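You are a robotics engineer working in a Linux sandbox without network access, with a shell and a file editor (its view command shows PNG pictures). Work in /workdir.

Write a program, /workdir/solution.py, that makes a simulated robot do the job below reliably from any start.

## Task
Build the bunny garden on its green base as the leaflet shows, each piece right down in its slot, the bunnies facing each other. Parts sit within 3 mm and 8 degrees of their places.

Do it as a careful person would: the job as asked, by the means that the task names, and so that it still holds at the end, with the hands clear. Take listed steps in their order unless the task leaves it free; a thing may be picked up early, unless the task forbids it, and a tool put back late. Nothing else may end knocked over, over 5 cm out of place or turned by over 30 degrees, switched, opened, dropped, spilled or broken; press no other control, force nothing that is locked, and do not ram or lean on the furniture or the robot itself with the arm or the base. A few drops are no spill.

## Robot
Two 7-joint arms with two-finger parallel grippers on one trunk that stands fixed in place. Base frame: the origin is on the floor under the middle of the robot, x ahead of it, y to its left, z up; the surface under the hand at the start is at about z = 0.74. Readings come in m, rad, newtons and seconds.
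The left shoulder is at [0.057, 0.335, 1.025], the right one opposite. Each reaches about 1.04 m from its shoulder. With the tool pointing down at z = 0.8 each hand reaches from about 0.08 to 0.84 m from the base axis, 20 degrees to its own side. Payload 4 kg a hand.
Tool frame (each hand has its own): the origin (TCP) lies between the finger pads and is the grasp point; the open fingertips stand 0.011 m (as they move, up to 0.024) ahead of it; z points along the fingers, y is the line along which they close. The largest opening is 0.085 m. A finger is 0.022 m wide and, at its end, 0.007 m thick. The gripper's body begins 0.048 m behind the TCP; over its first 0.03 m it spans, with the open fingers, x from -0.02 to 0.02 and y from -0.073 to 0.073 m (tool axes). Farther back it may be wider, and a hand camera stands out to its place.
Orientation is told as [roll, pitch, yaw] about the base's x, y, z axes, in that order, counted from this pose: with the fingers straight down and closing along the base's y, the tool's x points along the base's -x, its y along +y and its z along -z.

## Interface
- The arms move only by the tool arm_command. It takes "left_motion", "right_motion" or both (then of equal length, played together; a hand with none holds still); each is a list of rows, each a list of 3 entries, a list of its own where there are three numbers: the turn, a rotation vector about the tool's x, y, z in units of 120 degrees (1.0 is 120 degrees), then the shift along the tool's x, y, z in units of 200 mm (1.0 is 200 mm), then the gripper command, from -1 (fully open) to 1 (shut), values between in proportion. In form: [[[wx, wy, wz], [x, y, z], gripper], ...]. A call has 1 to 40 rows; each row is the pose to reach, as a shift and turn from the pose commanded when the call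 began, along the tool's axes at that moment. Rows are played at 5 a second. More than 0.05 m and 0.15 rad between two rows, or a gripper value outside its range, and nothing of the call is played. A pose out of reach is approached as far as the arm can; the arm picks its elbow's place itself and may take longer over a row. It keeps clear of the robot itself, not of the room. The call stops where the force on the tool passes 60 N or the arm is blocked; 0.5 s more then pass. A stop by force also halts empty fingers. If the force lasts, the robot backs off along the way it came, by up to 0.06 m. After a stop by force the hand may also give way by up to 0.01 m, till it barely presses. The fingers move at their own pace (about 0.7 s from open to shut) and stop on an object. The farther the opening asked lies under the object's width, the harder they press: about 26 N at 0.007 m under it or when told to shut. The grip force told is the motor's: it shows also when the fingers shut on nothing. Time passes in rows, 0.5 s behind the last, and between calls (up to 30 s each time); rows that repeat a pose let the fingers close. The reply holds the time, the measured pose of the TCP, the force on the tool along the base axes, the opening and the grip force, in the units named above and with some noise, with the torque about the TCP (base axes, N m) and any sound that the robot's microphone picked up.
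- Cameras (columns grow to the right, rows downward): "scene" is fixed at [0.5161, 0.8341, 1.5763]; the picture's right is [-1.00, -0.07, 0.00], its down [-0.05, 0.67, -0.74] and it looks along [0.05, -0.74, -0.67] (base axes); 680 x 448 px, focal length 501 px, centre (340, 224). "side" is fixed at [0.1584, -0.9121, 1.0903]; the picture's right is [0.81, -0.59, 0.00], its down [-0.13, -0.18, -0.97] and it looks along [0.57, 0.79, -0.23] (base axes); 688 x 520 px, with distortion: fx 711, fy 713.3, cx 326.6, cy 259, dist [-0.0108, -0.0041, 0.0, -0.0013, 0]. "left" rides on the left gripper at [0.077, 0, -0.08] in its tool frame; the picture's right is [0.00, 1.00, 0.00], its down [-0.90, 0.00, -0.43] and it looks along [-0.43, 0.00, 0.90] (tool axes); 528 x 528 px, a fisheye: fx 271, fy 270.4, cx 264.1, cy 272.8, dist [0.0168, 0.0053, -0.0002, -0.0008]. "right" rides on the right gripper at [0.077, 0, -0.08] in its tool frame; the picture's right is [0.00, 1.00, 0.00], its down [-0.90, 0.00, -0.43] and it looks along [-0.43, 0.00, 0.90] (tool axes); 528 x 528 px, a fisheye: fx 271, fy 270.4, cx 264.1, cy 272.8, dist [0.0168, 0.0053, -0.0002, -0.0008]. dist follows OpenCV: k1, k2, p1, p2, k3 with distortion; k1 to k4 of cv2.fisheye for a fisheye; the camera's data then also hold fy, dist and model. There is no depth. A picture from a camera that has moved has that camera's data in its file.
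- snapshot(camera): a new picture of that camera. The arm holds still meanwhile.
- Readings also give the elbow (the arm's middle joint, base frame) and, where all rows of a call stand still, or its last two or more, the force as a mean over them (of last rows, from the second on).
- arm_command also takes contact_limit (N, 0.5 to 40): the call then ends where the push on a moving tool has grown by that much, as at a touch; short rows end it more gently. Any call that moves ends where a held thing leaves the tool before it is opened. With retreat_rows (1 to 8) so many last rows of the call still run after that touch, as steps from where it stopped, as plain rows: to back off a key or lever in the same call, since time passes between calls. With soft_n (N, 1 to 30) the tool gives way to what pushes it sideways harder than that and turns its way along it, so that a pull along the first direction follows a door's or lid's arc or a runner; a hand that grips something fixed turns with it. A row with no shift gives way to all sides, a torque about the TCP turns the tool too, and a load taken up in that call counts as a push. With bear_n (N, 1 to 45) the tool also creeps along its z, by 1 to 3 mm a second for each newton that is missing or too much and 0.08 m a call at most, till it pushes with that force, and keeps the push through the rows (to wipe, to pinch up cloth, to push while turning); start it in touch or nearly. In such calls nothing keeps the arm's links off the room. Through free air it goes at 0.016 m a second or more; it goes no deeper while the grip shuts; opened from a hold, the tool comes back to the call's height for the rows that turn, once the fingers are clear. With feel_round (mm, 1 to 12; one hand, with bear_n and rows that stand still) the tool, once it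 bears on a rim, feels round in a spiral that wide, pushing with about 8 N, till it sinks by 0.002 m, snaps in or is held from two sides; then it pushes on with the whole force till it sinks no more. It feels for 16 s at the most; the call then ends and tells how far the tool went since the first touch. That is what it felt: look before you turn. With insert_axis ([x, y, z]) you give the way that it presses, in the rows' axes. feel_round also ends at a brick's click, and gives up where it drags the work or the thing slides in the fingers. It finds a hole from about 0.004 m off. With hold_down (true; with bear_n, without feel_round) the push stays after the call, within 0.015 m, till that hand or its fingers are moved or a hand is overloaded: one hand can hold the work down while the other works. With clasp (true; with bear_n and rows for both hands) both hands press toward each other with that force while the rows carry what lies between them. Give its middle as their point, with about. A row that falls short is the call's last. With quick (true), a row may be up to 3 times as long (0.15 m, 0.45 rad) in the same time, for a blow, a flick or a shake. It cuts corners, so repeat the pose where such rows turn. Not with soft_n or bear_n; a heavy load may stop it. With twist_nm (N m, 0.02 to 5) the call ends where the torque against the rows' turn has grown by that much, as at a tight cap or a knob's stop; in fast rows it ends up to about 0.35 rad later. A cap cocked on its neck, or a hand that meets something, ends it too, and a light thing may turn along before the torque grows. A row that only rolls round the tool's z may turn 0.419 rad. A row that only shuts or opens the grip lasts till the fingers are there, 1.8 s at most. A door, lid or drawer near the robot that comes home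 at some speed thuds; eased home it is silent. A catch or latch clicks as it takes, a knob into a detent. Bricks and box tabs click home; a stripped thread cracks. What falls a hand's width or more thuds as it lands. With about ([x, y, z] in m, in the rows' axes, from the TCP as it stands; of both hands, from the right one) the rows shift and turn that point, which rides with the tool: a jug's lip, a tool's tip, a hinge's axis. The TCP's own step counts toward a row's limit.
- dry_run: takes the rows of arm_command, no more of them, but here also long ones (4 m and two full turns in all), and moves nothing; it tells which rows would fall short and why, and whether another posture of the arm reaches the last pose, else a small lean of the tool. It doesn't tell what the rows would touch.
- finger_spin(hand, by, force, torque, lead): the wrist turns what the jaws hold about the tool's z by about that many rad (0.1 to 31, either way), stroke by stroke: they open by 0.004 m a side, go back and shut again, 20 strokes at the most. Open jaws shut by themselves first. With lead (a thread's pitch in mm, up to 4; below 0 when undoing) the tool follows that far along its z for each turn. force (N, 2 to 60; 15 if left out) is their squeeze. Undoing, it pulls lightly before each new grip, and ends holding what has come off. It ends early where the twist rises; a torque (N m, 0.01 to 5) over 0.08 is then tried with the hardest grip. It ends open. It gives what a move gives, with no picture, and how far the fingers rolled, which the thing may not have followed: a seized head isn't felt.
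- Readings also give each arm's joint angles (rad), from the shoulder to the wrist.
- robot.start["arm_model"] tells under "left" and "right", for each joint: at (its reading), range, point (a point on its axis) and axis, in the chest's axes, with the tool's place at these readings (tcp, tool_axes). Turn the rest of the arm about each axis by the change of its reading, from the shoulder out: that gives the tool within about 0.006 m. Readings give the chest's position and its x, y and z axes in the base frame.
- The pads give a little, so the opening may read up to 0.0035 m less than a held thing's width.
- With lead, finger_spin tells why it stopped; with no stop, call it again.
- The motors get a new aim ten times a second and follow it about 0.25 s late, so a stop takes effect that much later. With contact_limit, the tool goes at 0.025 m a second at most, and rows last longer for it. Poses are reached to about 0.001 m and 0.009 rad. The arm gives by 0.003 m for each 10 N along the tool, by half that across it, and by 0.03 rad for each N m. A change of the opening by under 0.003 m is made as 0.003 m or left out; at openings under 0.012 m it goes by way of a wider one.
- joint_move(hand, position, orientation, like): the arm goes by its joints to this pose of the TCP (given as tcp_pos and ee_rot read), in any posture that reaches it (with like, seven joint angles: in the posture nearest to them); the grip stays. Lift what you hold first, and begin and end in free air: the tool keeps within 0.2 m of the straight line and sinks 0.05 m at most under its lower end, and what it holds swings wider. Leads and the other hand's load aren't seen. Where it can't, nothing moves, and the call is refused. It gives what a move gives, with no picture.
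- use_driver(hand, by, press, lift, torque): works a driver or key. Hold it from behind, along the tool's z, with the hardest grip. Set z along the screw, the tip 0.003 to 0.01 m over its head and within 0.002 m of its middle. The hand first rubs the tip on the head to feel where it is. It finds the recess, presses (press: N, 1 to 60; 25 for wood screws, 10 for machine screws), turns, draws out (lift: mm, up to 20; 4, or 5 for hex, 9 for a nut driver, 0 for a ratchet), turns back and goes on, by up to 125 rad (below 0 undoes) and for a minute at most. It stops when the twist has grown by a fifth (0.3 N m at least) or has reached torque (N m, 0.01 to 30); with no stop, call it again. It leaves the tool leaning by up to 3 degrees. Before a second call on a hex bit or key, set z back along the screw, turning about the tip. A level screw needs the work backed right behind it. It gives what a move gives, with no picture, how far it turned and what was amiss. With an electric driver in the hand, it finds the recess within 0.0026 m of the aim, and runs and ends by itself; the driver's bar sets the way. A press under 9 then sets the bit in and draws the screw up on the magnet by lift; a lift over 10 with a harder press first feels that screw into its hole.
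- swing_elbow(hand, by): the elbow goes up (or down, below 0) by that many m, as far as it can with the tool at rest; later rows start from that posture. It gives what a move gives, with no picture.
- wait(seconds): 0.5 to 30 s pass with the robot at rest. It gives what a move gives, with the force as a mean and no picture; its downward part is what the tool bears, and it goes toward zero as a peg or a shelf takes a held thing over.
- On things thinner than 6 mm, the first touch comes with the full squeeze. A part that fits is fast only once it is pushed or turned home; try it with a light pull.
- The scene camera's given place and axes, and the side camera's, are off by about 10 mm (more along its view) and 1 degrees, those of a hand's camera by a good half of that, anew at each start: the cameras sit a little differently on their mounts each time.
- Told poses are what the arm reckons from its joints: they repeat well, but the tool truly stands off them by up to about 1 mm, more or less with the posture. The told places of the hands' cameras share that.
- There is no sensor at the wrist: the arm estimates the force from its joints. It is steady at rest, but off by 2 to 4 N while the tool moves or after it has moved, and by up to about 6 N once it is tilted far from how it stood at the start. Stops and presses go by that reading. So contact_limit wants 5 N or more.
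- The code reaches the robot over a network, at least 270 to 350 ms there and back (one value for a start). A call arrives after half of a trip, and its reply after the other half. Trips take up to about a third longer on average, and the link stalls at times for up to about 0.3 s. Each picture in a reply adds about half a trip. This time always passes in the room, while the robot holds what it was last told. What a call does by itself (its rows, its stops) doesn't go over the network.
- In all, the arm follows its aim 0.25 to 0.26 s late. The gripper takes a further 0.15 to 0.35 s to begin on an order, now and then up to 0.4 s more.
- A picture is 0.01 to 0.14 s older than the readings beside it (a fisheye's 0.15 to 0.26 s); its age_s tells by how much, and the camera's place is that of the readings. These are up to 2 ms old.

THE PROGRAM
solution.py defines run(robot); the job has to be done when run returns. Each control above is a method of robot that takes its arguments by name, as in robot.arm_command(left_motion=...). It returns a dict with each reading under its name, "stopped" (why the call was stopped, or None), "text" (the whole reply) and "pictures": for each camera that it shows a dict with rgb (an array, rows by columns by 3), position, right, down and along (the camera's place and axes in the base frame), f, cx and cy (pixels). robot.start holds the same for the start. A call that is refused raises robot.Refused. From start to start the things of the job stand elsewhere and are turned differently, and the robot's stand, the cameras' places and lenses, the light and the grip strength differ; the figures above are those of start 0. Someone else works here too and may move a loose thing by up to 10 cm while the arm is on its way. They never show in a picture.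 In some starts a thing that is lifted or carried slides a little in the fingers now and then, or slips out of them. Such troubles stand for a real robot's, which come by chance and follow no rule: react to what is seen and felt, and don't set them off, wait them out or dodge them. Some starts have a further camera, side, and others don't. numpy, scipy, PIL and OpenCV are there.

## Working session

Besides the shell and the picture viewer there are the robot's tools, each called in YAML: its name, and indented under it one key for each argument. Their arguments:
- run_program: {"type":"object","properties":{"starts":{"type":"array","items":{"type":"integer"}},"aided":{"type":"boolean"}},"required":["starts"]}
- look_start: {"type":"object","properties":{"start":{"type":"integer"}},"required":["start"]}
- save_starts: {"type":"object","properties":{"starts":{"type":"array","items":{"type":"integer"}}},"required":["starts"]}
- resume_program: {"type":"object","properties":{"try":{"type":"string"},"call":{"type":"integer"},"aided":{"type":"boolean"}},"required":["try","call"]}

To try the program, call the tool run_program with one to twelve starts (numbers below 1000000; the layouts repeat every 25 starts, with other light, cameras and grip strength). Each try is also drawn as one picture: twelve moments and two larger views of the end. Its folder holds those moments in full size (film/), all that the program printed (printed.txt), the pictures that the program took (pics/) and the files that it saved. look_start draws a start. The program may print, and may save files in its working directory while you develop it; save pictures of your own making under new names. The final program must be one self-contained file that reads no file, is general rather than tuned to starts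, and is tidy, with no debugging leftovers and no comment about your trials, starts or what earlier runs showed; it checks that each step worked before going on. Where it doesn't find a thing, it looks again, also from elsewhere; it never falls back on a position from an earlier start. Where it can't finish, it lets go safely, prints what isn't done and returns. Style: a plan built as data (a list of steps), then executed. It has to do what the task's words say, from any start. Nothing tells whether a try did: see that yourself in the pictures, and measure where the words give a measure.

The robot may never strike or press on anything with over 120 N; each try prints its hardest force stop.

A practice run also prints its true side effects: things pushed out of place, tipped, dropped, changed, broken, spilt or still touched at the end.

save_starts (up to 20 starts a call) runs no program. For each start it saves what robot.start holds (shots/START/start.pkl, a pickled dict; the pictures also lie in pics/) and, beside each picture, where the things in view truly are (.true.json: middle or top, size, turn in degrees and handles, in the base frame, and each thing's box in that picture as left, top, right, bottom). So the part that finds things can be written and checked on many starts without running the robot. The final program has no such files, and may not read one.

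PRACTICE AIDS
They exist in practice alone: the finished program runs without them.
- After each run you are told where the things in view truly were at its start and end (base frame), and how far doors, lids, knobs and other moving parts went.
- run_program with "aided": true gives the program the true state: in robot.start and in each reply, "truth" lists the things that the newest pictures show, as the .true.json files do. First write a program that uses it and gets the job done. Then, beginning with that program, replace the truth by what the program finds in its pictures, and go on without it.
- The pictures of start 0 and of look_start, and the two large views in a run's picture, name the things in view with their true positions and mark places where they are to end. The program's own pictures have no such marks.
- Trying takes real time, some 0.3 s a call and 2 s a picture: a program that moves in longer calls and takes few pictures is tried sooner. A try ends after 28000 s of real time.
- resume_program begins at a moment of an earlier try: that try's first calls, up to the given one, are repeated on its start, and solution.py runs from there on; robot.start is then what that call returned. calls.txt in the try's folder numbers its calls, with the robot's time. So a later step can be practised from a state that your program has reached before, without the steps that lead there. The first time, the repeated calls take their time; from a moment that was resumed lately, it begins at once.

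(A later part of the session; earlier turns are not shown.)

```bash
cd /workdir && cat src/3_vision.py
```

```text
# ---------------------------------------------------------------- pictures

# Hue (degrees), saturation and brightness (the table's is 1): each rises over the first pair and falls over the second.
ANY = (-2, -1, 998, 999)
COLOURS = {
    'lawn': ((70, 85, 130, 145), (.10, .20, .75, .9), (.1, .2, 9, 10)),
    'green': ((80, 95, 160, 175), (.25, .42, 9, 10), (.05, .12, 9, 10)),
    'soil': ((2, 10, 30, 38), (.15, .25, .65, .8), (.3, .45, 9, 10)),
    'red': ((-22, -12, 12, 18), (.25, .42, 9, 10), (.1, .2, 9, 10)),
    'pink': ((-65, -48, -2, 10), (.05, .13, .7, .85), (.15, .3, 9, 10)),
    'blue': ((170, 185, 225, 240), (.12, .25, 9, 10), (.12, .25, 9, 10)),
    'purple': ((240, 255, 300, 315), (.08, .17, 9, 10), (.12, .25, 9, 10)),
    'orange': ((10, 18, 40, 48), (.55, .72, 9, 10), (.2, .4, 9, 10)),
    'wood': ((18, 28, 52, 66), (.08, .17, .8, .95), (.1, .25, 9, 10)),
    'beige': ((23, 27, 32, 34), (.12, .22, .68, .82), (.5, .8, 9, 10)),
    'black': (ANY, ANY, (-2, -1, .38, .62)),
    'white': (ANY, (-2, -1, .19, .29), (.3, .5, 9, 10)),
    'paper': (ANY, (-2, -1, .1, .2), (.95, 1.15, 9, 10)),
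    'table': (ANY, (-2, -1, .1, .17), (.45, .6, 9, 10)),
}
WOOD_HUE = 35.3
ALIKE = {'wood': ('beige',), 'black': ('table',), 'white': ('paper', 'table', 'wood'), 'green': ('lawn',), 'lawn': ('green',)}


def look_up(image, pixels):
    grid = pixels.reshape(-1, pixels.shape[-2], 2).astype(np.float32)
    values = cv2.remap(image, grid, None, cv2.INTER_LINEAR, borderMode=cv2.BORDER_REPLICATE)
    return values.reshape(pixels.shape[:-1] + image.shape[2:])


def told_camera(picture):
    axes = np.stack([picture['right'], picture['down'], picture['along']], axis=1)
    return pose(picture['position'], Rotation.from_matrix(axes).as_matrix())


class Shot:
    """A picture of a hand camera; mount is the true camera's pose in the frame of the told one."""

    def __init__(self, picture, tool, gap, mount):
        self.lens, self.told = picture, told_camera(picture)
        self.tool, self.camera = tool, self.told @ mount
        self.hand = Thing('hand', tool, Shape(hand_shape(round(gap / MM)).solids[:9]))
        self.maps = {}
        rgb = np.asarray(picture['rgb'], np.float32)
        self.image = cv2.GaussianBlur(rgb / self.table_colour(rgb), (0, 0), 0.6)

    def table_colour(self, rgb):
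        grid = np.mgrid[0.5:0.85:0.01, -0.55:0.55:0.01, TABLE_Z:TABLE_Z + 0.5].reshape(3, -1).T
        pixels = self.project(grid)
        colours = look_up(rgb, pixels)[self.in_view(pixels)]
        grey = colours[(np.ptp(colours, axis=1) < 0.18 * colours.max(1)) & (colours.min(1) > 60) & (colours.max(1) < 250)]
        return np.median(grey, axis=0) if len(grey) > 40 else np.float32([160, 160, 160])

    def project(self, points):
        local = (points - self.camera[:3, 3]) @ self.camera[:3, :3]
        across = np.maximum(np.hypot(local[..., 0], local[..., 1]), 1e-9)
        angle = np.minimum(np.arctan2(across, local[..., 2]), 1.5)
        scale = angle * np.polyval([*self.lens['dist'][::-1], 1], angle ** 2) / across
        return local[..., :2] * scale[..., None] * (self.lens['f'], self.lens['fy']) + (self.lens['cx'], self.lens['cy'])

    def gradient(self, points):
        """Pixels per metre that the points move along each axis."""
        return (self.project(points[..., None, :] + np.eye(3) * 1e-5) - self.project(points)[..., None, :]) / 1e-5

    def in_view(self, pixels):
        rows, columns = self.lens['rgb'].shape[:2]
        radius = np.hypot(pixels[..., 0] - self.lens['cx'], pixels[..., 1] - self.lens['cy'])
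        return (radius < 1.07 * self.lens['f']) & np.all((pixels > 4) & (pixels < (columns - 5, rows - 5)), axis=-1)

    def likeness(self, colour):
        """How well each pixel fits a colour, from 0 to 1."""
        if colour not in self.maps:
            hue, saturation, value = cv2.split(cv2.cvtColor(self.image, cv2.COLOR_RGB2HSV))
            windows = COLOURS[colour]
            if colour == 'beige':
                wood = (self.likeness('wood') > 0.9) * ramp(hue, 31, 33) * ramp(hue, 46, 42) * ramp(saturation, 0.5, 0.42)
                hue = hue - cv2.blur(wood * (hue - WOOD_HUE), (91, 91)) / (cv2.blur(wood, (91, 91)) + 0.03)
            if windows[0] != ANY:
                middle = np.mean(windows[0])
                hue = (hue - middle + 180) % 360 + middle - 180
            fits = [ramp(v, a, b) * ramp(v, d, c) for v, (a, b, c, d) in zip((hue, saturation, value), windows)]
            self.maps[colour] = np.prod(fits, axis=0).astype(np.float32)
        return self.maps[colour]

    def cast(self, points, things):
        """Along the line of sight to each point: how much nearer the first thing is, its colour and its index."""
        origin = self.camera[:3, 3]
        rays = unit(points - origin)
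        nearest, colours, owners = np.full(len(rays), 9.0), np.full(len(rays), 'table', 'U6'), np.full(len(rays), -1)
        for index, thing in enumerate(things):
            offset = thing.middle - origin
            near = np.flatnonzero(rays @ offset > np.sqrt(max(offset @ offset - thing.shape.radius ** 2, 0)))
            local = carry(inverse(thing.pose), origin), rays[near] @ thing.pose[:3, :3]
            for solid in thing.shape.solids if len(near) else ():
                distance = solid.entry(*local)
                first = distance < nearest[near]
                hit = near[first]
                nearest[hit], colours[hit], owners[hit] = distance[first], solid.colour, index
        return np.linalg.norm(points - origin, axis=1) - nearest, colours, owners

    def cover(self, things):
        """The pixels that these things take up."""
        mask = np.zeros(self.image.shape[:2], np.uint8)
        for thing in things:
            for solid in thing.shape.solids:
                pixels = self.project(carry(thing.pose, solid.wires)).round().astype(np.int32)
                cv2.fillConvexPoly(mask, cv2.convexHull(pixels), 1)
        return cv2.dilate(mask, np.ones((7, 7), np.uint8))

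    @cached_property
    def image_with_beige(self):
        return np.dstack([self.image, 0.2 * cv2.GaussianBlur(self.likeness('beige'), (0, 0), 0.8)])

    @cached_property
    def unblocked(self):
        pixels = np.indices(self.image.shape[:2])[::-1].transpose(1, 2, 0)
        return (self.in_view(pixels) & (self.cover([self.hand]) == 0)).astype(np.float32)


class Outline:
    """The edges of a thing that a shot should show, as points with outward normals."""

    def __init__(self, shot, thing, others):
        place, stretch, first, second, colour, mark = thing.shape.edges
        sight = unit(carry(inverse(thing.pose), shot.camera[:3, 3]) - place)
        facing = np.stack([dot(first, sight), dot(second, sight)])
        rim = ~mark & (facing[0] * facing[1] < 0)
        crease = ~mark & (facing.min(0) > 0.15) & (dot(first, second) < 0.3)
        keep = rim | crease | mark & (facing[0] > 0.2)
        across = np.cross(stretch, sight)[keep]
        outward = unit(across) * np.sign(dot(across, np.where(mark[:, None], second, first + second)[keep]))[:, None]
        points, outward = carry(thing.pose, place[keep]), outward @ thing.pose[:3, :3].T
        pixel = np.linalg.norm(points - shot.camera[:3, 3], axis=1) / shot.lens['f']
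        nudge = outward * pixel[:, None]
        probes = np.vstack([points, points - 1.5 * nudge, points + 1.5 * nudge, points - 4 * nudge, points + 4 * nudge])
        cover, seen, owner = (part.reshape(5, -1) for part in shot.cast(probes, [thing, shot.hand, *others]))
        colour, rim, mark = colour[keep], rim[keep], mark[keep]
        clear = (cover[0] < 1.5 * MM) & ~((seen == 'hand') & (cover > 0)).any(0) & shot.in_view(shot.project(points))
        clear &= mark | (owner[1] == 0) & (seen[1] == colour) & ~(rim & (owner[2] == 0) & (seen[2] == colour))
        clear &= ~((colour == 'black') & (seen[2] == 'hand'))
        alike = np.array([out == own or out in ALIKE.get(own, ()) for own, out in zip(colour, seen[2])], bool)
        self.shot, self.points, self.colours = shot, points[clear], colour[clear]
        self.image = shot.image_with_beige if 'beige' in colour else shot.image
        self.distinct = (mark | ~alike)[clear]
        self.weights = (np.linalg.norm(across, axis=1) / pixel * np.where(rim & ~alike | mark, 1, 0.5))[clear]
        self.pixels, self.slopes = shot.project(self.points), shot.gradient(self.points)
        self.normals = unit(np.einsum('ni,nij->nj', outward[clear], self.slopes))

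    def evidence(self, pixels, width):
        """How much the picture looks like these edges at the pixels (places by points by 2), from 0 to 1."""
        inner, outer = pixels - width * self.normals, pixels + width * self.normals
        step = np.linalg.norm(look_up(self.image, outer) - look_up(self.image, inner), axis=-1)
        score = step ** 2 / (step ** 2 + 0.12 ** 2)
        for colour in np.unique(self.colours):
            chosen, likeness = self.colours == colour, self.shot.likeness(colour)
            score[:, chosen] *= look_up(likeness, inner[:, chosen]) * (
                1 - 0.85 * self.distinct[chosen] * look_up(likeness, outer[:, chosen]))
        return score

    def offsets(self, span):
        """How far out along its normal each edge is found, in pixels, and how clearly."""
        steps = np.arange(-span, span + 0.1, 0.5)
        pixels = self.pixels + steps[:, None, None] * self.normals
        slope = np.linalg.norm(look_up(self.image, pixels + 0.7 * self.normals)
                               - look_up(self.image, pixels - 0.7 * self.normals), axis=-1)
        peak = (slope[1:-1] >= slope[:-2]) & (slope[1:-1] > slope[2:])
        clarity = (self.evidence(pixels, 1.8) * ramp(slope, 0.02, 0.08))[1:-1] * peak
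        best = (clarity * np.exp(-(steps[1:-1, None] / span) ** 2)).argmax(0)
        column = np.arange(len(best))
        before, at, after = (slope[best + k, column] for k in range(3))
        fine = np.clip(0.25 * (before - after) / np.minimum(before - 2 * at + after, -1e-6), -0.25, 0.25)
        return steps[best + 1] + fine, clarity[best, column]


@dataclass
class Fit:
    pose: np.ndarray
    support: float
    length: float
    information: np.ndarray

    @property
    def merit(self):
        return self.support * self.length / (self.length + 100)


def outlines_of(thing, shots, others):
    others = [other for other in others if other is not thing]
    outlines = [Outline(shot, thing, others) for shot in shots]
    return [outline for outline in outlines if len(outline.points) > 3]


def belief(shift, turn, axes=np.eye(3), pivot=np.zeros(3)):
    """The information matrix for these spreads (mm, degrees) along and about the axes, at a pivot off the middle."""
    spread = np.r_[np.ones(3) * shift * MM, np.ones(3) * turn * DEG]
    frame = np.block([[axes, np.zeros((3, 3))], [np.cross(pivot, axes.T).T, axes]])
    return frame @ np.diag(spread ** -2.0) @ frame.T


def refine(thing, shots, others, prior, spans=(6, 3, 2), anchor=None):
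    """Fits the thing's pose to the edges in the shots; the prior holds it to the anchor pose."""
    trial = Thing(thing.kind, thing.pose, thing.shape)
    anchor = Thing(thing.kind, thing.pose if anchor is None else anchor, thing.shape)
    others = [other for other in others if other is not thing]
    for span in spans:
        outlines = outlines_of(trial, shots, others)
        if not outlines:
            return Fit(trial.pose, 0.0, 0.0, prior)
        found, clarity = np.hstack([outline.offsets(span) for outline in outlines])
        weights = np.hstack([outline.weights for outline in outlines])
        pull = np.vstack([np.einsum('nij,nj->ni', outline.slopes, outline.normals) for outline in outlines])
        rows = np.c_[pull, np.cross(np.vstack([outline.points for outline in outlines]) - trial.middle, pull)]
        drift = np.r_[trial.middle - anchor.middle, spin_of(trial.pose[:3, :3] @ anchor.pose[:3, :3].T)]
        step = np.zeros(6)
        for scale in np.geomspace(span / 2, max(span / 6, 0.45), 5):
            trust = 0.5 * weights * clarity / (1 + ((found - rows @ step) / scale) ** 2) ** 2
            information = rows.T * trust @ rows + prior
            step = np.linalg.solve(information, rows.T @ (trust * found) - prior @ drift)
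        trial.pose = shifted(turned(trial.pose, step[3:], trial.middle), step[:3])
    agreement = clarity * np.exp(-((found - rows @ step) / 1.3) ** 2)
    main = np.hstack([outline.colours for outline in outlines]) == thing.shape.solids[0].colour
    support = min(weights @ agreement / weights.sum(), 1.3 * (weights * main) @ agreement / (weights @ main + 1e-6))
    return Fit(trial.pose, support, weights.sum(), information)


def shift_grid(level, upward, step):
    axes = [np.arange(-round(span / step), round(span / step) + 1) * step * MM for span in (level, level, upward)]
    return np.stack(np.meshgrid(*axes), axis=-1).reshape(-1, 3)


def search(kind, poses, shifts, shots, others, width=2.2):
    """For each pose the shift at which the thing's outline fits best; the best first."""
    ranked = []
    for start in poses:
        total, length = np.zeros(len(shifts)), 20.0
        for outline in outlines_of(Thing(kind, start), shots, others):
            pixels = outline.pixels + (shifts @ outline.slopes).swapaxes(0, 1)
            total += outline.evidence(pixels, width) @ outline.weights
            length += outline.weights.sum()
        ranked.append((total.max() / length, shifted(start, shifts[total.argmax()])))
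    return sorted(ranked, key=lambda entry: -entry[0])
```

```bash
cd /workdir && cat src/4_scene.py
```

```text
# ---------------------------------------------------------------- finding things

CELL = 4 * MM
GRID = np.stack(np.meshgrid(np.arange(0.38, 1.08, CELL), np.arange(-0.72, 0.72, CELL), indexing='ij'), axis=-1)
MAIN_COLOUR = {kind: shape.solids[0].colour for kind, shape in SHAPES.items()}
LOOSE, ON_BOARD, UPRIGHT = belief(6, 12), belief((4, 4, 1), (0.15, 0.15, 3)), belief((3, 3, 0.5), (0.7, 0.7, 5))
GONE, FOUND, SURE = 0.2, 0.3, 0.5


def top_view(shots, height, values):
    """A value per pixel, averaged over the shots on a level plane, and the number of shots that see each cell."""
    points = np.dstack([GRID, np.full(GRID.shape[:2], height)])
    total = count = 0
    for shot, value in zip(shots, values):
        pixels = shot.project(points)
        seen = look_up(shot.unblocked, pixels)
        total, count = total + seen * look_up(value, pixels), count + seen
    return total / (count + 0.2), count


def peaks(scores, count, spacing):
    """The cells of the highest scores that lie apart from each other."""
    rows, columns = np.nonzero((scores == ndimage.maximum_filter(scores, int(spacing / CELL))) & (scores > 0))
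    order = np.argsort(-scores[rows, columns])[:count]
    return list(zip(rows[order], columns[order]))


def match_oblong(view, inner, outer, yaws, count):
    """Places and yaws at which the view is high in an inner rectangle and low in the rest of an outer one."""
    cells = np.stack(np.meshgrid(*[np.arange(-62, 63) * CELL / MM] * 2, indexing='ij'), axis=-1)
    scores = []
    for yaw in yaws:
        local = cells @ spin(Z * yaw)[:2, :2]
        within, around = (np.all(np.abs(local - box[:2]) < np.array(box[2:]) / 2, axis=-1) for box in (inner, outer))
        around &= ~within
        kernel = within / within.sum() - around / around.sum()
        scores.append(cv2.filter2D(view, -1, kernel, borderType=cv2.BORDER_CONSTANT))
    best = np.argmax(scores, axis=0)
    return [flat_pose(*GRID[cell], TABLE_Z, yaws[best[cell]]) for cell in peaks(np.max(scores, axis=0), count, 0.15)]


def rough_places(kind, shots, count):
    """Poses at which the colours in the shots suggest a board or the leaflet."""
    values = [shot.likeness(MAIN_COLOUR[kind]) for shot in shots]
    if kind == 'leaflet':
        view, _ = top_view(shots, TABLE_Z, values)
        return match_oblong(view, (8, 0, 16, 420), (0, 0, 32, 470), np.arange(-40, 41, 2) * DEG, count)
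    corners = SHAPES[kind].solids[0].corners
    size = np.ptp(corners, axis=0)[:2] / MM
    view, _ = top_view(shots, TABLE_Z + corners[:, 2].max(), values)
    return match_oblong(view, (0, 0, *size), (0, 0, *size + 24), np.arange(0, 180, 3) * DEG, count)


def fit_fixture(kind, starts, shots, others):
    """Fits of a board or of the leaflet from these starts, the best first."""
    ranked = search(kind, starts, shift_grid(10, 0, 2.5), shots, others, width=3)
    fits = [refine(Thing(kind, start), shots, others, ON_BOARD, spans=(8, 4, 2)) for _, start in ranked]
    return sorted(fits, key=lambda fit: -fit.merit)


def both_ways(poses):
    return [start @ way for start in poses for way in (np.eye(4), HALF_TURN)]


def calibrate(shots):
    """The camera's mount, from views of the base; None if too few of them show it."""
    ways = both_ways(rough_places('base', shots, 1))
    if not ways:
        return None
    guesses = [[search('base', [way], shift_grid(21, 18, 3), [shot], [], width=2.5)[0] for shot in shots] for way in ways]
    best = np.argmax([sum(score for score, _ in row) for row in guesses])
    mount, level, starts = np.eye(4), ways[best], [start for _, start in guesses[best]]
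    posture = np.linalg.inv(belief(0.35, 0.08))

    def as_pose(values):
        return pose(values[:3], spin(values[3:]))

    for attempt in range(3):
        views = []
        for shot, start in zip(shots, starts):
            shot.camera = shot.told @ mount
            fit = refine(Thing('base', start), [shot], [], belief(10, 2), spans=(6, 4, 2, 2) if attempt < 2 else (2, 2))
            if fit.support > 0.4 and fit.length > 700:
                weight = np.linalg.cholesky(np.linalg.inv(np.linalg.inv(fit.information) + posture)).T
                views.append((shot.told, inverse(shot.camera) @ fit.pose, weight))
        if len(views) < 3:
            return None

        def misfit(values):
            seat = level @ as_pose(values[6:])
            parts = [values[:3] / (8 * MM), values[3:6] / DEG, [(seat[2, 3] - TABLE_Z) / (0.3 * MM)], seat[:2, 2] / (0.1 * DEG)]
            for told, seen, weight in views:
                placed = told @ as_pose(values[:6]) @ seen
                parts.append(weight @ np.r_[placed[:3, 3] - seat[:3, 3], spin_of(placed[:3, :3] @ seat[:3, :3].T)])
            return np.concatenate(parts)

        values = least_squares(misfit, np.zeros(12), x_scale=MM, loss='soft_l1', f_scale=2).x
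        mount, level = as_pose(values[:6]), level @ as_pose(values[6:])
        starts = [level] * len(shots)
    for shot in shots:
        shot.camera = shot.told @ mount
    return mount


def resting_turns(kind):
    """Ways in which a piece may stand or lie, and for each the yaws that look different."""
    half, full = np.arange(0, 180, 15), np.arange(0, 360, 20)
    if kind in ROUND:
        ways = [(Z * 0, [0]), (Y * 90, full)]
    elif kind in BUNNIES:
        ways = [(axis, full) for axis in (Z * 0, X * 103, X * -103, X * 70, X * -70, Y * 100, Y * -95)]
    elif kind == 'roof':
        ways = [(Z * 0, half), (X * 90, full), (Y * 132, full)]
    else:
        ways = [(Z * 0, half), (X * 90, full), (X * 70, full)]
    return [spin(Z * yaw * DEG) @ spin(axis * DEG) for axis, yaws in ways for yaw in yaws]


def support_height(points, things):
    """The height of the table or the board under each point."""
    heights = np.full(len(points), TABLE_Z)
    for thing in things:
        if thing.kind in ('base', 'rack', 'tray'):
            local = carry(inverse(thing.pose), points)
            for solid in thing.shape.solids:
                over = solid.outside(np.c_[local[:, :2], np.full(len(local), solid.middle[2])]) < -MM
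                heights[over] = np.maximum(heights[over], TABLE_Z + solid.corners[:, 2].max())
    return heights


def depth_in_support(kind, place, things):
    """How far a piece at this pose would be sunk into what is under it."""
    points = carry(place, SHAPES[kind].cloud)
    return (support_height(points, things) - points[:, 2]).max()


def nearest_shots(shots, point, count):
    seeing = [shot for shot in shots if look_up(shot.unblocked, shot.project(point[None]))[0] > 0.5]
    return sorted(seeing, key=lambda shot: np.linalg.norm(shot.camera[:3, 3] - point))[:count]


def table_area(shots):
    """How far inside the table's outline each cell lies."""
    view, _ = top_view(shots, TABLE_Z, [shot.likeness('table') for shot in shots])
    patches, count = ndimage.label(ndimage.binary_opening(view > 0.6, np.ones((7, 7))))
    sizes = ndimage.sum(patches > 0, patches, range(count + 1))
    cells = np.argwhere(sizes[patches] >= 0.2 * sizes.max())[:, ::-1].astype(np.int32)
    area = cv2.fillConvexPoly(np.zeros(view.shape, np.uint8), cv2.convexHull(cells), 1)
    return ndimage.distance_transform_edt(np.pad(area, 1))[1:-1, 1:-1] * CELL


def colour_spots(kind, shots, things, area, count):
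    """Points at which the shots agree on the piece's colour, and that no known thing accounts for."""
    colour = MAIN_COLOUR[kind]
    same = [t for t in things if t.kind == 'leaflet' or t.kind not in FIXTURES and MAIN_COLOUR[t.kind] in (colour, 'orange')]
    values = [shot.likeness(colour) * (1 - shot.cover(same)) for shot in shots]
    heights = TABLE_Z + np.array([6, 18, 30, 42, 54]) * MM
    blur = 1.2 if kind in ROUND + BUNNIES else 4
    views = [ndimage.gaussian_filter(top_view(shots, height, values)[0], blur) for height in heights]
    scores = np.max(views, axis=0)
    scores = (scores - 0.7 * ndimage.uniform_filter(scores, int(20 + 10 * blur))) * (area > 0)
    return [np.r_[GRID[cell], heights[np.argmax(views, axis=0)[cell]]] for cell in peaks(scores, count, 0.04) if scores[cell] > 0.1]


def best_fit(kind, starts, shots, others):
    """The best fit of a piece from these starts; one that stands level on its support is preferred."""
    rated = []
    for start in starts:
        fit = refine(Thing(kind, start), shots, others, LOOSE, spans=(5, 3, 2))
        sunk = depth_in_support(kind, fit.pose, others) - (HOLE_DEPTH if kind in ('carrot', *FLAT) else 0)
        rated.append((fit.merit * (1 - 0.5 * ramp(sunk, 1.5 * MM, 5 * MM)), fit))
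        if kind in ROUND + BUNNIES and tilt_of(fit.pose) < 12 * DEG:
            level = flat_pose(*fit.pose[:3, 3], yaw_of(fit.pose))
            rise = depth_in_support(kind, level, others)
            rise -= HOLE_DEPTH * (kind == 'carrot' and rise > HOLE_DEPTH / 2)
            fit = refine(Thing(kind, shifted(level, rise * Z)), shots, others, UPRIGHT, spans=(4, 3, 2))
            rated.append((fit.merit * 1.1, fit))
    return max(rated, key=lambda entry: entry[0])[1]


def fit_piece(kind, spot, shots, things):
    """The best fit of a piece whose colour was seen at a spot."""
    shots, shape = nearest_shots(shots, spot, 4), SHAPES[kind]
    others = [thing for thing in things if np.linalg.norm(thing.middle - spot) < thing.shape.radius + 0.1]
    heart = shape.cloud[shape.solids[0].outside(shape.cloud) < MM].mean(0) if kind in ROUND + BUNNIES else shape.middle
    starts = [pose(spot - rotation @ heart, rotation) for rotation in resting_turns(kind)]
    starts = [shifted(start, depth_in_support(kind, start, others) * Z) for start in starts]
    shifts = shift_grid(9 if kind in ROUND + BUNNIES else 21, 6, 3) - (0, 0, 3 * MM)
    return best_fit(kind, [start for _, start in search(kind, starts, shifts, shots[:3], others)[:6]], shots, others)


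def find_pieces(kind, count, shots, things, area):
    """Up to so many pieces of a kind that are not among the known things."""
    fits = []
    for spot in colour_spots(kind, shots, things, area, count + 3):
        if sum(fit.support > SURE for fit in fits) < count:
            fit = fit_piece(kind, spot, shots, things)
            middles = [thing.middle for thing in things if thing.kind not in FIXTURES]
            middles += [Thing(kind, other.pose).middle for other in fits if other.support > FOUND]
            if fit.length > 100 and all(np.linalg.norm(Thing(kind, fit.pose).middle - m) > 12 * MM for m in middles):
                fits.append(fit)
    return [Thing(kind, fit.pose) for fit in sorted(fits, key=lambda fit: -fit.merit)[:count] if fit.support > FOUND]


def fit_in_slot(piece, shots, others):
    """Fits a piece whose foot is in a slot, where it may lean or stand too high."""
    turn = (2, 3, 2) if piece.kind == 'roof' else (4, 2, 1.5) if piece.kind in FLAT else (3, 3, 3)
    prior = belief((0.8, 0.8, 1.5), turn, piece.pose[:3, :3], piece.pose[:3, 3] - piece.middle)
    return refine(piece, shots, others, prior, spans=(5, 3, 2))


COUNTS = {kind: 4 if kind in ('fence', 'carrot') else 1 for kind in SHAPES}


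class Scene:
    """What is known of the things on the table; seats are the kinds and poses of the places on the base."""

    def __init__(self, seats):
        self.seats, self.things, self.area, self.held = seats, [], None, None

    def all(self, *kinds):
        return [thing for thing in self.things if thing.kind in kinds]

    def one(self, kind):
        return next(iter(self.all(kind)), None)

    @property
    def pieces(self):
        return [thing for thing in self.things if thing.kind not in FIXTURES]

    def lacking(self, kind):
        return COUNTS[kind] - len(self.all(kind)) - (kind == self.held)

    def slots(self):
        boards = [(board, RACK_SLOTS if board.kind == 'rack' else self.seats) for board in self.all('rack', 'base')]
        return [(kind, board.pose @ slot) for board, slots in boards for kind, slot in slots]

    def slot_under(self, piece):
        """The slot in which a piece stands, turned the way the piece is."""
        for kind, slot in self.slots():
            if (kind == piece.kind or kind in FLAT and piece.kind in FLAT) and apart(slot, piece.pose)[0] < 4 * MM:
                return slot @ flat_pose(0, 0, 0, np.pi * round(yaw_of(inverse(slot) @ piece.pose) / np.pi))
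        return None

    def move_board(self, board, place):
        """Moves a board together with what is on it."""
        for piece in self.pieces:
            if support_height(piece.pose[None, :3, 3], [board])[0] > TABLE_Z:
                piece.pose = place @ inverse(board.pose) @ piece.pose
        board.pose = place

    def doubted(self, shot):
        """The things that a shot should show clearly, but doesn't."""
        near = [thing for thing in self.things if np.linalg.norm(thing.middle - shot.camera[:3, 3]) < 0.32 and thing.kind != 'leaflet']
        fits = [refine(thing, [shot], self.things, belief(1.2, 0.5 if thing.kind in FIXTURES else 3), spans=(4, 2)) for thing in near]
        log('   doubt', [(t.kind, round(f.support, 2), int(f.length)) for t, f in zip(near, fits) if f.support < 0.35 and f.length > 0])  # DEV
        return [thing for thing, fit in zip(near, fits) if fit.support < GONE and fit.length > 3500 * thing.shape.radius]

    def update(self, shots):
        """Refits what the shots show, forgets what is gone, and looks for all that is lacking."""
        if self.area is None:
            self.area = table_area(shots)
        for board in self.all('base', 'rack', 'tray'):
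            fit = fit_fixture(board.kind, [board.pose], shots, [thing for thing in self.things if thing is not board])[0]
            if fit.length > 1500 and fit.support < FOUND:
                self.things.remove(board)
            elif fit.length > 1500 and np.any(np.array(apart(fit.pose, board.pose)) > (1.5 * MM, DEG)):
                self.move_board(board, fit.pose)
        self.find_fixtures(shots)
        for piece in self.pieces:
            self.refit(piece, nearest_shots(shots, piece.middle, 4))
        self.fill_slots(shots)
        for kind in sorted(MAIN_COLOUR, key=lambda kind: -SHAPES[kind].radius):
            if kind not in FIXTURES and self.lacking(kind) > 0:
                self.things += find_pieces(kind, self.lacking(kind), shots, self.things, self.area)

    def refit(self, piece, shots):
        others, slot = [thing for thing in self.things if thing is not piece], self.slot_under(piece)
        if len(shots) < 2 or all(np.linalg.norm(shot.camera[:3, 3] - piece.middle) > 0.36 for shot in shots):
            return
        fit = best_fit(piece.kind, [piece.pose], shots, others)
        if slot is not None:
            slotted = fit_in_slot(piece, shots, others)
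            fit = slotted if slotted.support > 0.8 * fit.support else fit
        log('   refit', piece.kind, round(fit.support, 2), int(fit.length), np.round((fit.pose - piece.pose)[:3, 3] / MM, 1))  # DEV
        if fit.length > 5000 * piece.shape.radius:
            piece.pose = fit.pose
            if fit.support < FOUND:
                self.things.remove(piece)

    def find_fixtures(self, shots):
        for kind in ('base', 'leaflet', 'rack', 'tray'):
            if self.lacking(kind):
                starts = [start for start in rough_places(kind, shots, 3)
                          if all(apart(start, thing.pose)[0] > 0.12 for thing in self.all(*FIXTURES))]
                fits = fit_fixture(kind, both_ways(starts) if kind in ('base', 'rack') else starts, shots, self.things)
                found = [Thing(kind, fit.pose) for fit in fits if fit.support > FOUND and fit.length > 1000]
                if kind == 'rack' and any(self.lacking(flat) for flat in FLAT):
                    found.sort(key=lambda rack: -self.filling(rack, shots))
                self.things += found[:1]

    def filling(self, rack, shots):
        pieces = [Thing(kind, rack.pose @ slot) for kind, slot in RACK_SLOTS]
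        return sum(refine(piece, nearest_shots(shots, piece.middle, 3), [rack, *pieces], belief(1, 2), spans=(3,)).support
                   for piece in pieces)

    def fill_slots(self, shots):
        guesses = [Thing(kind, slot) for kind, slot in self.slots() if self.lacking(kind)]
        guesses = [guess for guess in guesses if all(np.linalg.norm(guess.middle - piece.middle) > 12 * MM
                                                     for piece in self.all(guess.kind))]
        for hiding in (guesses, []):
            for guess in guesses:
                if self.lacking(guess.kind) and guess not in self.things:
                    fit = fit_in_slot(guess, nearest_shots(shots, guess.middle, 4), self.things + hiding)
                    if fit.support > FOUND and fit.length > 5000 * guess.shape.radius:
                        guess.pose = fit.pose
                        self.things.append(guess)
```

```bash
cd /workdir && cat src/5_planner.py
```

```text
# ---------------------------------------------------------------- reach

SIDES = {'right': -1, 'left': 1}
SHOULDER = np.array([0.06, 0.33, 1.0248])
UPPER_ARM, FOREARM, HAND_LENGTH, REACH = 0.4208, 0.3143, 0.3095, 0.729
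TRAVEL_Z = TABLE_Z + 0.14


def shoulder_of(side):
    return SHOULDER * (1, SIDES[side], 1)


def wrist_of(tool):
    return tool[..., :3, 3] - HAND_LENGTH * tool[..., :3, 2]


def reach_of(side, tool):
    return np.linalg.norm(wrist_of(tool) - shoulder_of(side), axis=-1)


def forearm_of(side, wrist):
    """The way the forearm points, with the elbow high and a little outward."""
    line = wrist - shoulder_of(side)
    length = np.minimum(np.linalg.norm(line, axis=-1, keepdims=True), REACH)
    along = (UPPER_ARM ** 2 - FOREARM ** 2 + length ** 2) / (2 * length)
    way = unit(line)
    up = unit(Z - way * way[..., 2:])
    elbow = along * way + np.sqrt(UPPER_ARM ** 2 - along ** 2) * (0.94 * up + 0.34 * SIDES[side] * np.cross(up, way))
    return unit(line - elbow)


def wrist_angles(side, tool):
    """The wrist's bend and its roll, which is 0 with the camera on the outer side."""
    forearm = forearm_of(side, wrist_of(tool))
    x, y, z = (dot(forearm, tool[..., :3, k]) for k in range(3))
    return np.arccos(np.clip(z, -1, 1)), np.arctan2(-y, x)


def strain(side, tool):
    """The cost of holding the tool at a pose; endless where the arm can't."""
    reach, (bend, roll) = reach_of(side, tool), wrist_angles(side, tool)
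    fine = (reach < REACH) & (reach > 0.33) & (bend > 0.45) & (bend < 1.95) & (np.abs(roll) < 2.55) & (tool[..., 2, 2] < -0.2)
    cost = 1.5 * ramp(reach, 0.69, REACH) ** 2 + 1.5 * ramp(np.abs(roll), 1.5, 2.55) ** 2 + 1.5 * ramp(bend, 0.9, 0.45) ** 2
    return np.where(fine, cost + ramp(bend, 1.7, 1.95), np.inf)


def within_reach(side, tool, reach=REACH):
    """The pose, leaned about the TCP as far as the arm needs."""
    for _ in range(3):
        excess = reach_of(side, tool) - reach
        if excess > 0:
            axis = np.cross(unit(wrist_of(tool) - shoulder_of(side)), tool[:3, 2])
            tool = turned(tool, -axis * excess / HAND_LENGTH / (axis @ axis), tool[:3, 3])
    return tool


def leaning_tool(position, heading, lean, roll=0.0):
    """A tool that points down, leaned toward a heading; with no roll the camera is on that side."""
    return pose(position, spin(Z * heading) @ spin(-Y * lean) @ np.diag([1.0, -1, -1]) @ spin(Z * roll))


def sampled(path, step, angle):
    """Poses along a path (a function of 0 to 1) that lie no farther apart than this."""
    count = 1
    while True:
        poses = [path(share) for share in np.linspace(0, 1, count + 1)]
        excess = max(max(np.array(apart(a, b)) / (step, angle)) for a, b in zip(poses, poses[1:]))
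        if excess <= 1 or count > 150:
            return poses[1:]
        count = int(np.ceil(count * min(excess, 8)))


def lowest_point(tool, load):
    """The height of the lowest point of the hand and of its load, a thing in the tool frame."""
    corners = hand_shape(20).corners
    return carry(tool, corners if load is None else np.vstack([corners, carry(load.pose, load.shape.corners)]))[:, 2].min()


def raised(side, tool, load=None):
    """The pose straight above at which the hand passes over everything."""
    for _ in range(3):
        tool = within_reach(side, shifted(tool, max(TRAVEL_Z - lowest_point(tool, load), 0) * Z))
    return tool


def crossing(side, start, end, load):
    """A path between two raised poses that keeps the wrist's roll within its range."""
    rolls = [wrist_angles(side, tool)[1] for tool in (start, end)]

    def path(share):
        wrist = wrist_of(start) + share * (wrist_of(end) - wrist_of(start))
        z = unit(start[:3, 2] + share * (end[:3, 2] - start[:3, 2]))
        y = unit(np.cross(z, forearm_of(side, wrist)))
        tool = pose(wrist + HAND_LENGTH * z, np.c_[np.cross(y, z), y, z] @ spin(Z * np.interp(share, (0, 1), rolls)))
        return raised(side, tool, load)

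    return path


# ---------------------------------------------------------------- grasps

@dataclass(eq=False)
class Grasp:
    tool: np.ndarray
    width: float
    cost: float


def spots(*entries):
    """Grip spots (along, height, cost) and their mirror images."""
    return [(side * along, height, cost) for along, height, cost in entries for side in ((1, -1) if along else (1,))]


# Closing axis, width, spots, and how far the fingertips go past a spot; None sets the pads' lowest corner on it.
WALL_GRIPS = [(Y, 6, spots((0, 55, 0), (0, 63, 0.4), (15, 48, 0.1), (22, 40, 0.2), (28, 42, 0.6), (30, 30, 0.6)), (11,))]
TREE_GRIPS = [(Y, 6, spots((0, 96, 0), (19, 78, 0.1), (25, 76, 0.3), (24, 60, 0.3), (31, 70, 0.8)), (11,))]
BUNNY_GRIPS = [(Y, 28, spots((0, 4, 0), (0, 3, 0.2)), (None,)),
               (X, 44, spots((0, 4, 0.4), (4, 4, 0.5), (7, 4, 1)), (None,))]
GRIPS = {
    'door': WALL_GRIPS, 'window': WALL_GRIPS, 'green tree': TREE_GRIPS, 'pink tree': TREE_GRIPS,
    'black bunny': BUNNY_GRIPS, 'beige bunny': BUNNY_GRIPS,
    'fence': [(Y, 6, spots((0, 40, 0), (21, 40, 0.2), (38, 38, 0.5), (0, 47, 0.5), (21, 47, 0.7), (46, 44, 1), (51, 40, 1.3)), (9,))],
    'roof': [(X, 12, spots((0, 1.5, 0), (14, 1.5, 0.4)), (None,)), (Y, 66, spots((0, 3, 2)), (8,))],
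    'carrot': [(Y, 18, spots((0, 29, 0), (3.5, 30, 0.8)), (11, 7, 5))],
    'egg': [(Y, 25.8, spots((0, 27, 0), (3.5, 28, 0.8)), (10, 7))],
}
PAD = 11 * MM


@lru_cache(maxsize=None)
def grasps_of(kind):
    """The grasps of a piece: tool poses in its frame that leave room for the piece itself."""
    grasps = []
    for axis, width, places, depths in GRIPS[kind]:
        hand = hand_shape(round(width + 3))
        for lean, (along, height, cost), depth in product(np.arange(-90, 91, 7.5) * DEG, places, depths):
            ahead = spin(axis * lean) @ -Z
            tip = (along * np.cross(axis, Z) + height * Z) * MM
            if depth is None:
                tip += PAD * (np.abs(np.sin(lean)) * Z + ahead * (1, 1, 0))
            else:
                tip, cost = tip + depth * MM * ahead, cost + 0.12 * (depths[0] - depth)
            for y in (axis, -axis):
                tool = pose(tip - fingertip(width * MM) * ahead, np.c_[np.cross(y, ahead), y, ahead])
                if hand.nearest(carry(inverse(tool), SHAPES[kind].cloud), 2 * MM) > MM:
                    grasps.append(Grasp(tool, width * MM, cost + lean ** 2 * (2 if kind in BUNNIES else 0.8)))
    return grasps


def leanings(place, most):
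    """Poses, with their costs, to which a flat piece may be leaned in the play of its slot."""
    return [(place @ pose((0, 0, 0), spin(X * lean * DEG)), 0.4 * abs(lean) + 0.08 * lean ** 2)
            for lean in range(-most, most + 1, 2)]


def symmetries(kind):
    """Turns about its upright axis after which a piece looks the same."""
    count = 24 if kind in ROUND else 1 if kind in BUNNIES else 2
    return np.array([flat_pose(0, 0, 0, 2 * np.pi * k / count) for k in range(count)])


AMPLE, LEAST = 10 * MM, 1.5 * MM
FIELD_CORNER, FIELD_SIZE = np.array([-70, 0, -215]), np.array([185, 95, 252])


@lru_cache(maxsize=None)
def hand_field(gap_mm):
    """The distance from the hand in tenths of a millimetre, on a millimetre grid over one half of it."""
    field = np.full(FIELD_SIZE, 100, np.int8)
    for solid in hand_shape(gap_mm).solids:
        low, high = (np.clip((solid.middle + sign * (solid.half + AMPLE)) / MM - FIELD_CORNER, 1 - Y, FIELD_SIZE - 1)
                     for sign in (-1, 1))
        box = tuple(slice(int(a), int(b)) for a, b in zip(low, high))
        x, y, z = (np.float32(cells + corner) for cells, corner in zip(np.ogrid[box], FIELD_CORNER))
        distance = reduce(np.maximum, (a * x + b * y + c * z + d / MM for a, b, c, d in solid.planes))
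        field[box] = np.minimum(field[box], np.clip(10 * distance, -100, 100))
    return field


class Obstacles:
    """Tells how much room a hand has among the things; a board may be nearer, the leaflet not so near."""

    def __init__(self, things):
        self.fixtures = [thing for thing in things if thing.kind in FIXTURES]
        self.clouds = [(thing.middle, thing.shape.radius, 3 if thing.kind in FIXTURES else 1,
                        carry(thing.pose, thing.shape.wires if thing.kind in FIXTURES else thing.shape.cloud))
                       for thing in things if thing.kind != 'leaflet']

    def room(self, tools, gap):
        hand, field = hand_shape(round(gap / MM)), hand_field(round(gap / MM))
        turns, places = tools[:, :3, :3], tools[:, None, :3, 3]
        wires = (hand.wires @ turns.swapaxes(1, 2) + places).reshape(-1, 3)
        room = min(AMPLE, 3 * (wires[:, 2].min() - TABLE_Z))
        for thing in self.fixtures:
            scale = 0.5 if thing.kind == 'leaflet' else 3
            near = wires if thing.kind == 'leaflet' else wires[wires[:, 2] < TABLE_Z + BASE_HEIGHT + AMPLE]
            if room > 0 and len(near):
                room = scale * thing.shape.nearest(carry(inverse(thing.pose), near), room / scale)
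        low = wires[wires[:, 2] < max(TRAVEL_Z, wires[:, 2].min() + MM)]
        for middle, radius, scale, points in self.clouds:
            if room > 0 and dot(low - middle, low - middle).min() < (radius + 2 * AMPLE) ** 2:
                local = ((points - places) @ turns).reshape(-1, 3) / MM
                local[:, 1] = np.abs(local[:, 1])
                cells = np.ravel_multi_index((local - FIELD_CORNER + 0.5).astype(int).T, FIELD_SIZE, mode='clip')
                room = min(room, scale * 0.1 * MM * field.take(cells).min())
        return room

    def cost(self, tools, gap):
        room = self.room(np.array(tools), gap)
        return 5 * (1 - room / AMPLE) ** 3 if room > LEAST else np.inf


@dataclass(eq=False)
class Contact:
    """Where a hand takes or leaves a piece, and the way by which its open fingers come or go."""
    place: np.ndarray
    tool: np.ndarray
    opening: float
    away: np.ndarray
    cost: float


STAND_OFF = 35 * MM
DETOUR, EASY, HOPELESS = 3.0, 7.0, 30.0
HOVER = dict.fromkeys(GRIPS, SLOT_DEPTH + 6 * MM) | {'roof': 14 * MM, 'pink tree': 118 * MM}
PICK_MARGINS, DROP_MARGINS = ((6 * MM, 0), (3.5 * MM, 0.7)), ((4.5 * MM, 0), (3 * MM, 0.3))


class Ends:
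    """The ways in which the grasps of a piece can take it, or leave it, at some poses (pose, cost)."""

    def __init__(self, kind, options, things, leaving):
        self.kind, self.things, self.leaving, self.obstacles = kind, things, leaving, Obstacles(things)
        self.margins = DROP_MARGINS if leaving else PICK_MARGINS
        self.poses = np.array([place @ turn for place, _ in options for turn in symmetries(kind)])
        self.costs = np.repeat([cost for _, cost in options], len(symmetries(kind)))
        self.tried = {}

    def estimates(self, side, grasps, moved=np.eye(4)):
        """Costs for each grasp and pose, as far as they can be told without a look at the obstacles."""
        tools = (moved @ self.poses)[None] @ np.array([grasp.tool for grasp in grasps])[:, None]
        costs = strain(side, tools) + self.costs + 6 * tools[..., 2, 1] ** 2
        if self.leaving:
            tools[..., 2, 3] += HOVER[self.kind]
            costs[reach_of(side, tools) > REACH] = np.inf
        return costs

    def at(self, grasp, index):
        """The tool's pose, lifted where the fingertips would touch down first, its cost, and that of the room there."""
        if (grasp, index) not in self.tried:
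            tool, rise = self.poses[index] @ grasp.tool, 0
            if self.leaving:
                tips = carry(tool, hand_shape(round(grasp.width / MM)).corners[:32])
                rise = max((support_height(tips, self.things) - tips[:, 2]).max() + 0.8 * MM, 0)
            tool = shifted(tool, rise * Z)
            tight = self.obstacles.cost([tool], grasp.width + 2 * self.margins[-1][0]) if rise < 8 * MM else np.inf
            self.tried[grasp, index] = tool, 0.1 * rise / MM, tight
        return self.tried[grasp, index]

    def contact(self, side, grasp, place, tool, cost):
        """The best opening and way in or out, counting the upright part of the way with the piece in the hand."""
        cost += self.obstacles.cost(np.linspace(tool, raised(side, tool, Thing(self.kind, inverse(grasp.tool))), 12), grasp.width) / 2
        best = Contact(place, tool, grasp.width, Z, np.inf)
        for (margin, extra), away in product(self.margins, (-tool[:3, 2], Z)):
            if cost + extra + 0.1 < best.cost:
                if self.kind in FLAT and not self.leaving and tilt_of(place) < 7 * DEG:
                    margin += abs(place[2, 1]) * (grasp.tool[2, 3] - 10 * MM)
                outside = within_reach(side, shifted(tool, STAND_OFF * away))
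                tools = [*np.linspace(tool, outside, 6), *np.linspace(outside, raised(side, outside), 8)[1:]]
                total = cost + extra + self.obstacles.cost(tools, grasp.width + 2 * margin)
                best = Contact(place, tool, grasp.width + 2 * margin, away, total) if total < best.cost else best
        return best

    def floor(self, grasp, estimates, limit):
        """A cost that no contact with this grasp stays under."""
        for index in np.argsort(estimates):
            if estimates[index] >= limit - 0.2:
                break
            limit = min(limit, estimates[index] + sum(self.at(grasp, index)[1:]))
        return limit

    def best(self, side, grasp, estimates, limit):
        """The cheapest contact for a grasp under a limit of cost."""
        best = None
        for index in np.argsort(estimates):
            if estimates[index] >= limit:
                break
            tool, cost, tight = self.at(grasp, index)
            if estimates[index] + cost + tight < limit:
                contact = self.contact(side, grasp, self.poses[index], tool, estimates[index] + cost)
                if contact.cost < limit:
                    best, limit = contact, contact.cost - 0.2
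        return best


@dataclass(eq=False)
class Transfer:
    side: str
    piece: Thing
    grasp: Grasp
    pick: Contact
    drop: Contact

    @property
    def cost(self):
        return self.grasp.cost + self.pick.cost + self.drop.cost


def plan_transfer(piece, goals, things, limit, allowed=lambda transfer: True):
    """The cheapest way to move a piece to one of the goals (pose, cost) with one grasp, if there is any."""
    if not goals:
        return None
    others = [thing for thing in things if thing is not piece]
    grasps = grasps_of(piece.kind)
    sources = leanings(piece.pose, 6 if piece.kind in FLAT and tilt_of(piece.pose) < 5 * DEG else 0)
    picks, drops = Ends(piece.kind, sources, others, False), Ends(piece.kind, goals, others, True)
    options = [(grasp.cost + first.min() + second.min(), side, grasp, first, second) for side in SIDES
               for grasp, first, second in zip(grasps, picks.estimates(side, grasps), drops.estimates(side, grasps))]
    best = None
    for estimate, side, grasp, first, second in sorted(options, key=lambda option: option[0]):
        if estimate >= limit:
            break
        floor = drops.floor(grasp, second, limit - grasp.cost - first.min())
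        pick = picks.best(side, grasp, first, limit - grasp.cost - floor - 0.01)
        drop = pick and drops.best(side, grasp, second, limit - grasp.cost - pick.cost)
        if drop and allowed(Transfer(side, piece, grasp, pick, drop)):
            best = Transfer(side, piece, grasp, pick, drop)
            limit = best.cost - 0.2
    return best


def plan_drop(side, grasp, kind, goals, things):
    """The cheapest way to leave a piece that a hand already holds."""
    drops = goals and Ends(kind, goals, things, True)
    return drops.best(side, grasp, drops.estimates(side, [grasp])[0], HOPELESS) if drops else None


def free_spots(things, area, count):
    """Points on the table or the tray with room all round, within easy reach."""
    points = np.c_[GRID[area > 0.03][::7], np.zeros_like(area[area > 0.03][::7])]
    points[:, 2] = support_height(points, things)
    taken = np.vstack([carry(thing.pose, thing.shape.cloud) for thing in things if thing.kind != 'tray'])
    room = cKDTree(taken[:, :2]).query(points[:, :2])[0]
    for step in circle(0, 0, 0.035, 8):
        room[support_height(points + np.r_[step, 0], things) != points[:, 2]] = 0
    costs = np.hypot(points[:, 0] - 0.6, 0.5 * (np.abs(points[:, 1]) - 0.15)) + 4 * np.maximum(0.08 - room, 0)
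    chosen = []
    for point in points[room > 0.04][np.argsort(costs[room > 0.04])]:
        if len(chosen) < count and all(np.linalg.norm(point - other) > 0.09 for other in chosen):
            chosen.append(point)
    return chosen


def resting_places(kind, things, area, rotation=None):
    """Poses at which a piece can be set down meanwhile: upright, or lying with this rotation."""
    if kind in FLAT and rotation is None:
        slots = [rack.pose @ slot for rack in things if rack.kind == 'rack'
                 for owner, slot in RACK_SLOTS if owner in (kind, 'fence')]
        return [slot for slot in slots if all(apart(slot, thing.pose)[0] > 0.02 for thing in things if thing.kind in FLAT)]
    yaws = [0] if kind in ROUND and rotation is None else np.arange(0, 360, 30) * DEG
    rotation = np.eye(3) if rotation is None else rotation
    low = (SHAPES[kind].corners @ rotation[2]).min()
    return [pose(spot - low * Z, spin(Z * yaw) @ rotation) for spot in free_spots(things, area, 4) for yaw in yaws]


def by_way_of(kind, rests, goals, things):
    """The rests as goals, each with the cost of going on from there."""
    if not rests or not goals:
        return []
    grasps, drops, onward = grasps_of(kind), Ends(kind, goals, things, True), []
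    options = [(grasp.cost + row.min(), side, grasp, row) for side in SIDES for grasp, row in zip(grasps, drops.estimates(side, grasps))]
    limits = dict.fromkeys(SIDES, HOPELESS)
    for estimate, side, grasp, row in sorted(options, key=lambda option: option[0]):
        drop = estimate < limits[side] and drops.best(side, grasp, row, limits[side] - grasp.cost)
        if drop:
            onward.append((side, grasp, grasp.cost + drop.cost))
            limits[side] = min(limits[side], onward[-1][2] + (1 if kind in ROUND else 3))
    costed = []
    for rest in rests:
        picks, limit = Ends(kind, [(rest, 0)], things, False), HOPELESS
        for side, grasp, cost in sorted(onward, key=lambda way: way[2]):
            pick = cost < limit and picks.best(side, grasp, picks.estimates(side, [grasp])[0], limit - cost)
            limit = cost + pick.cost - 0.3 if pick else limit
        costed += [(rest, DETOUR + limit)] if limit < HOPELESS else []
    return costed
```

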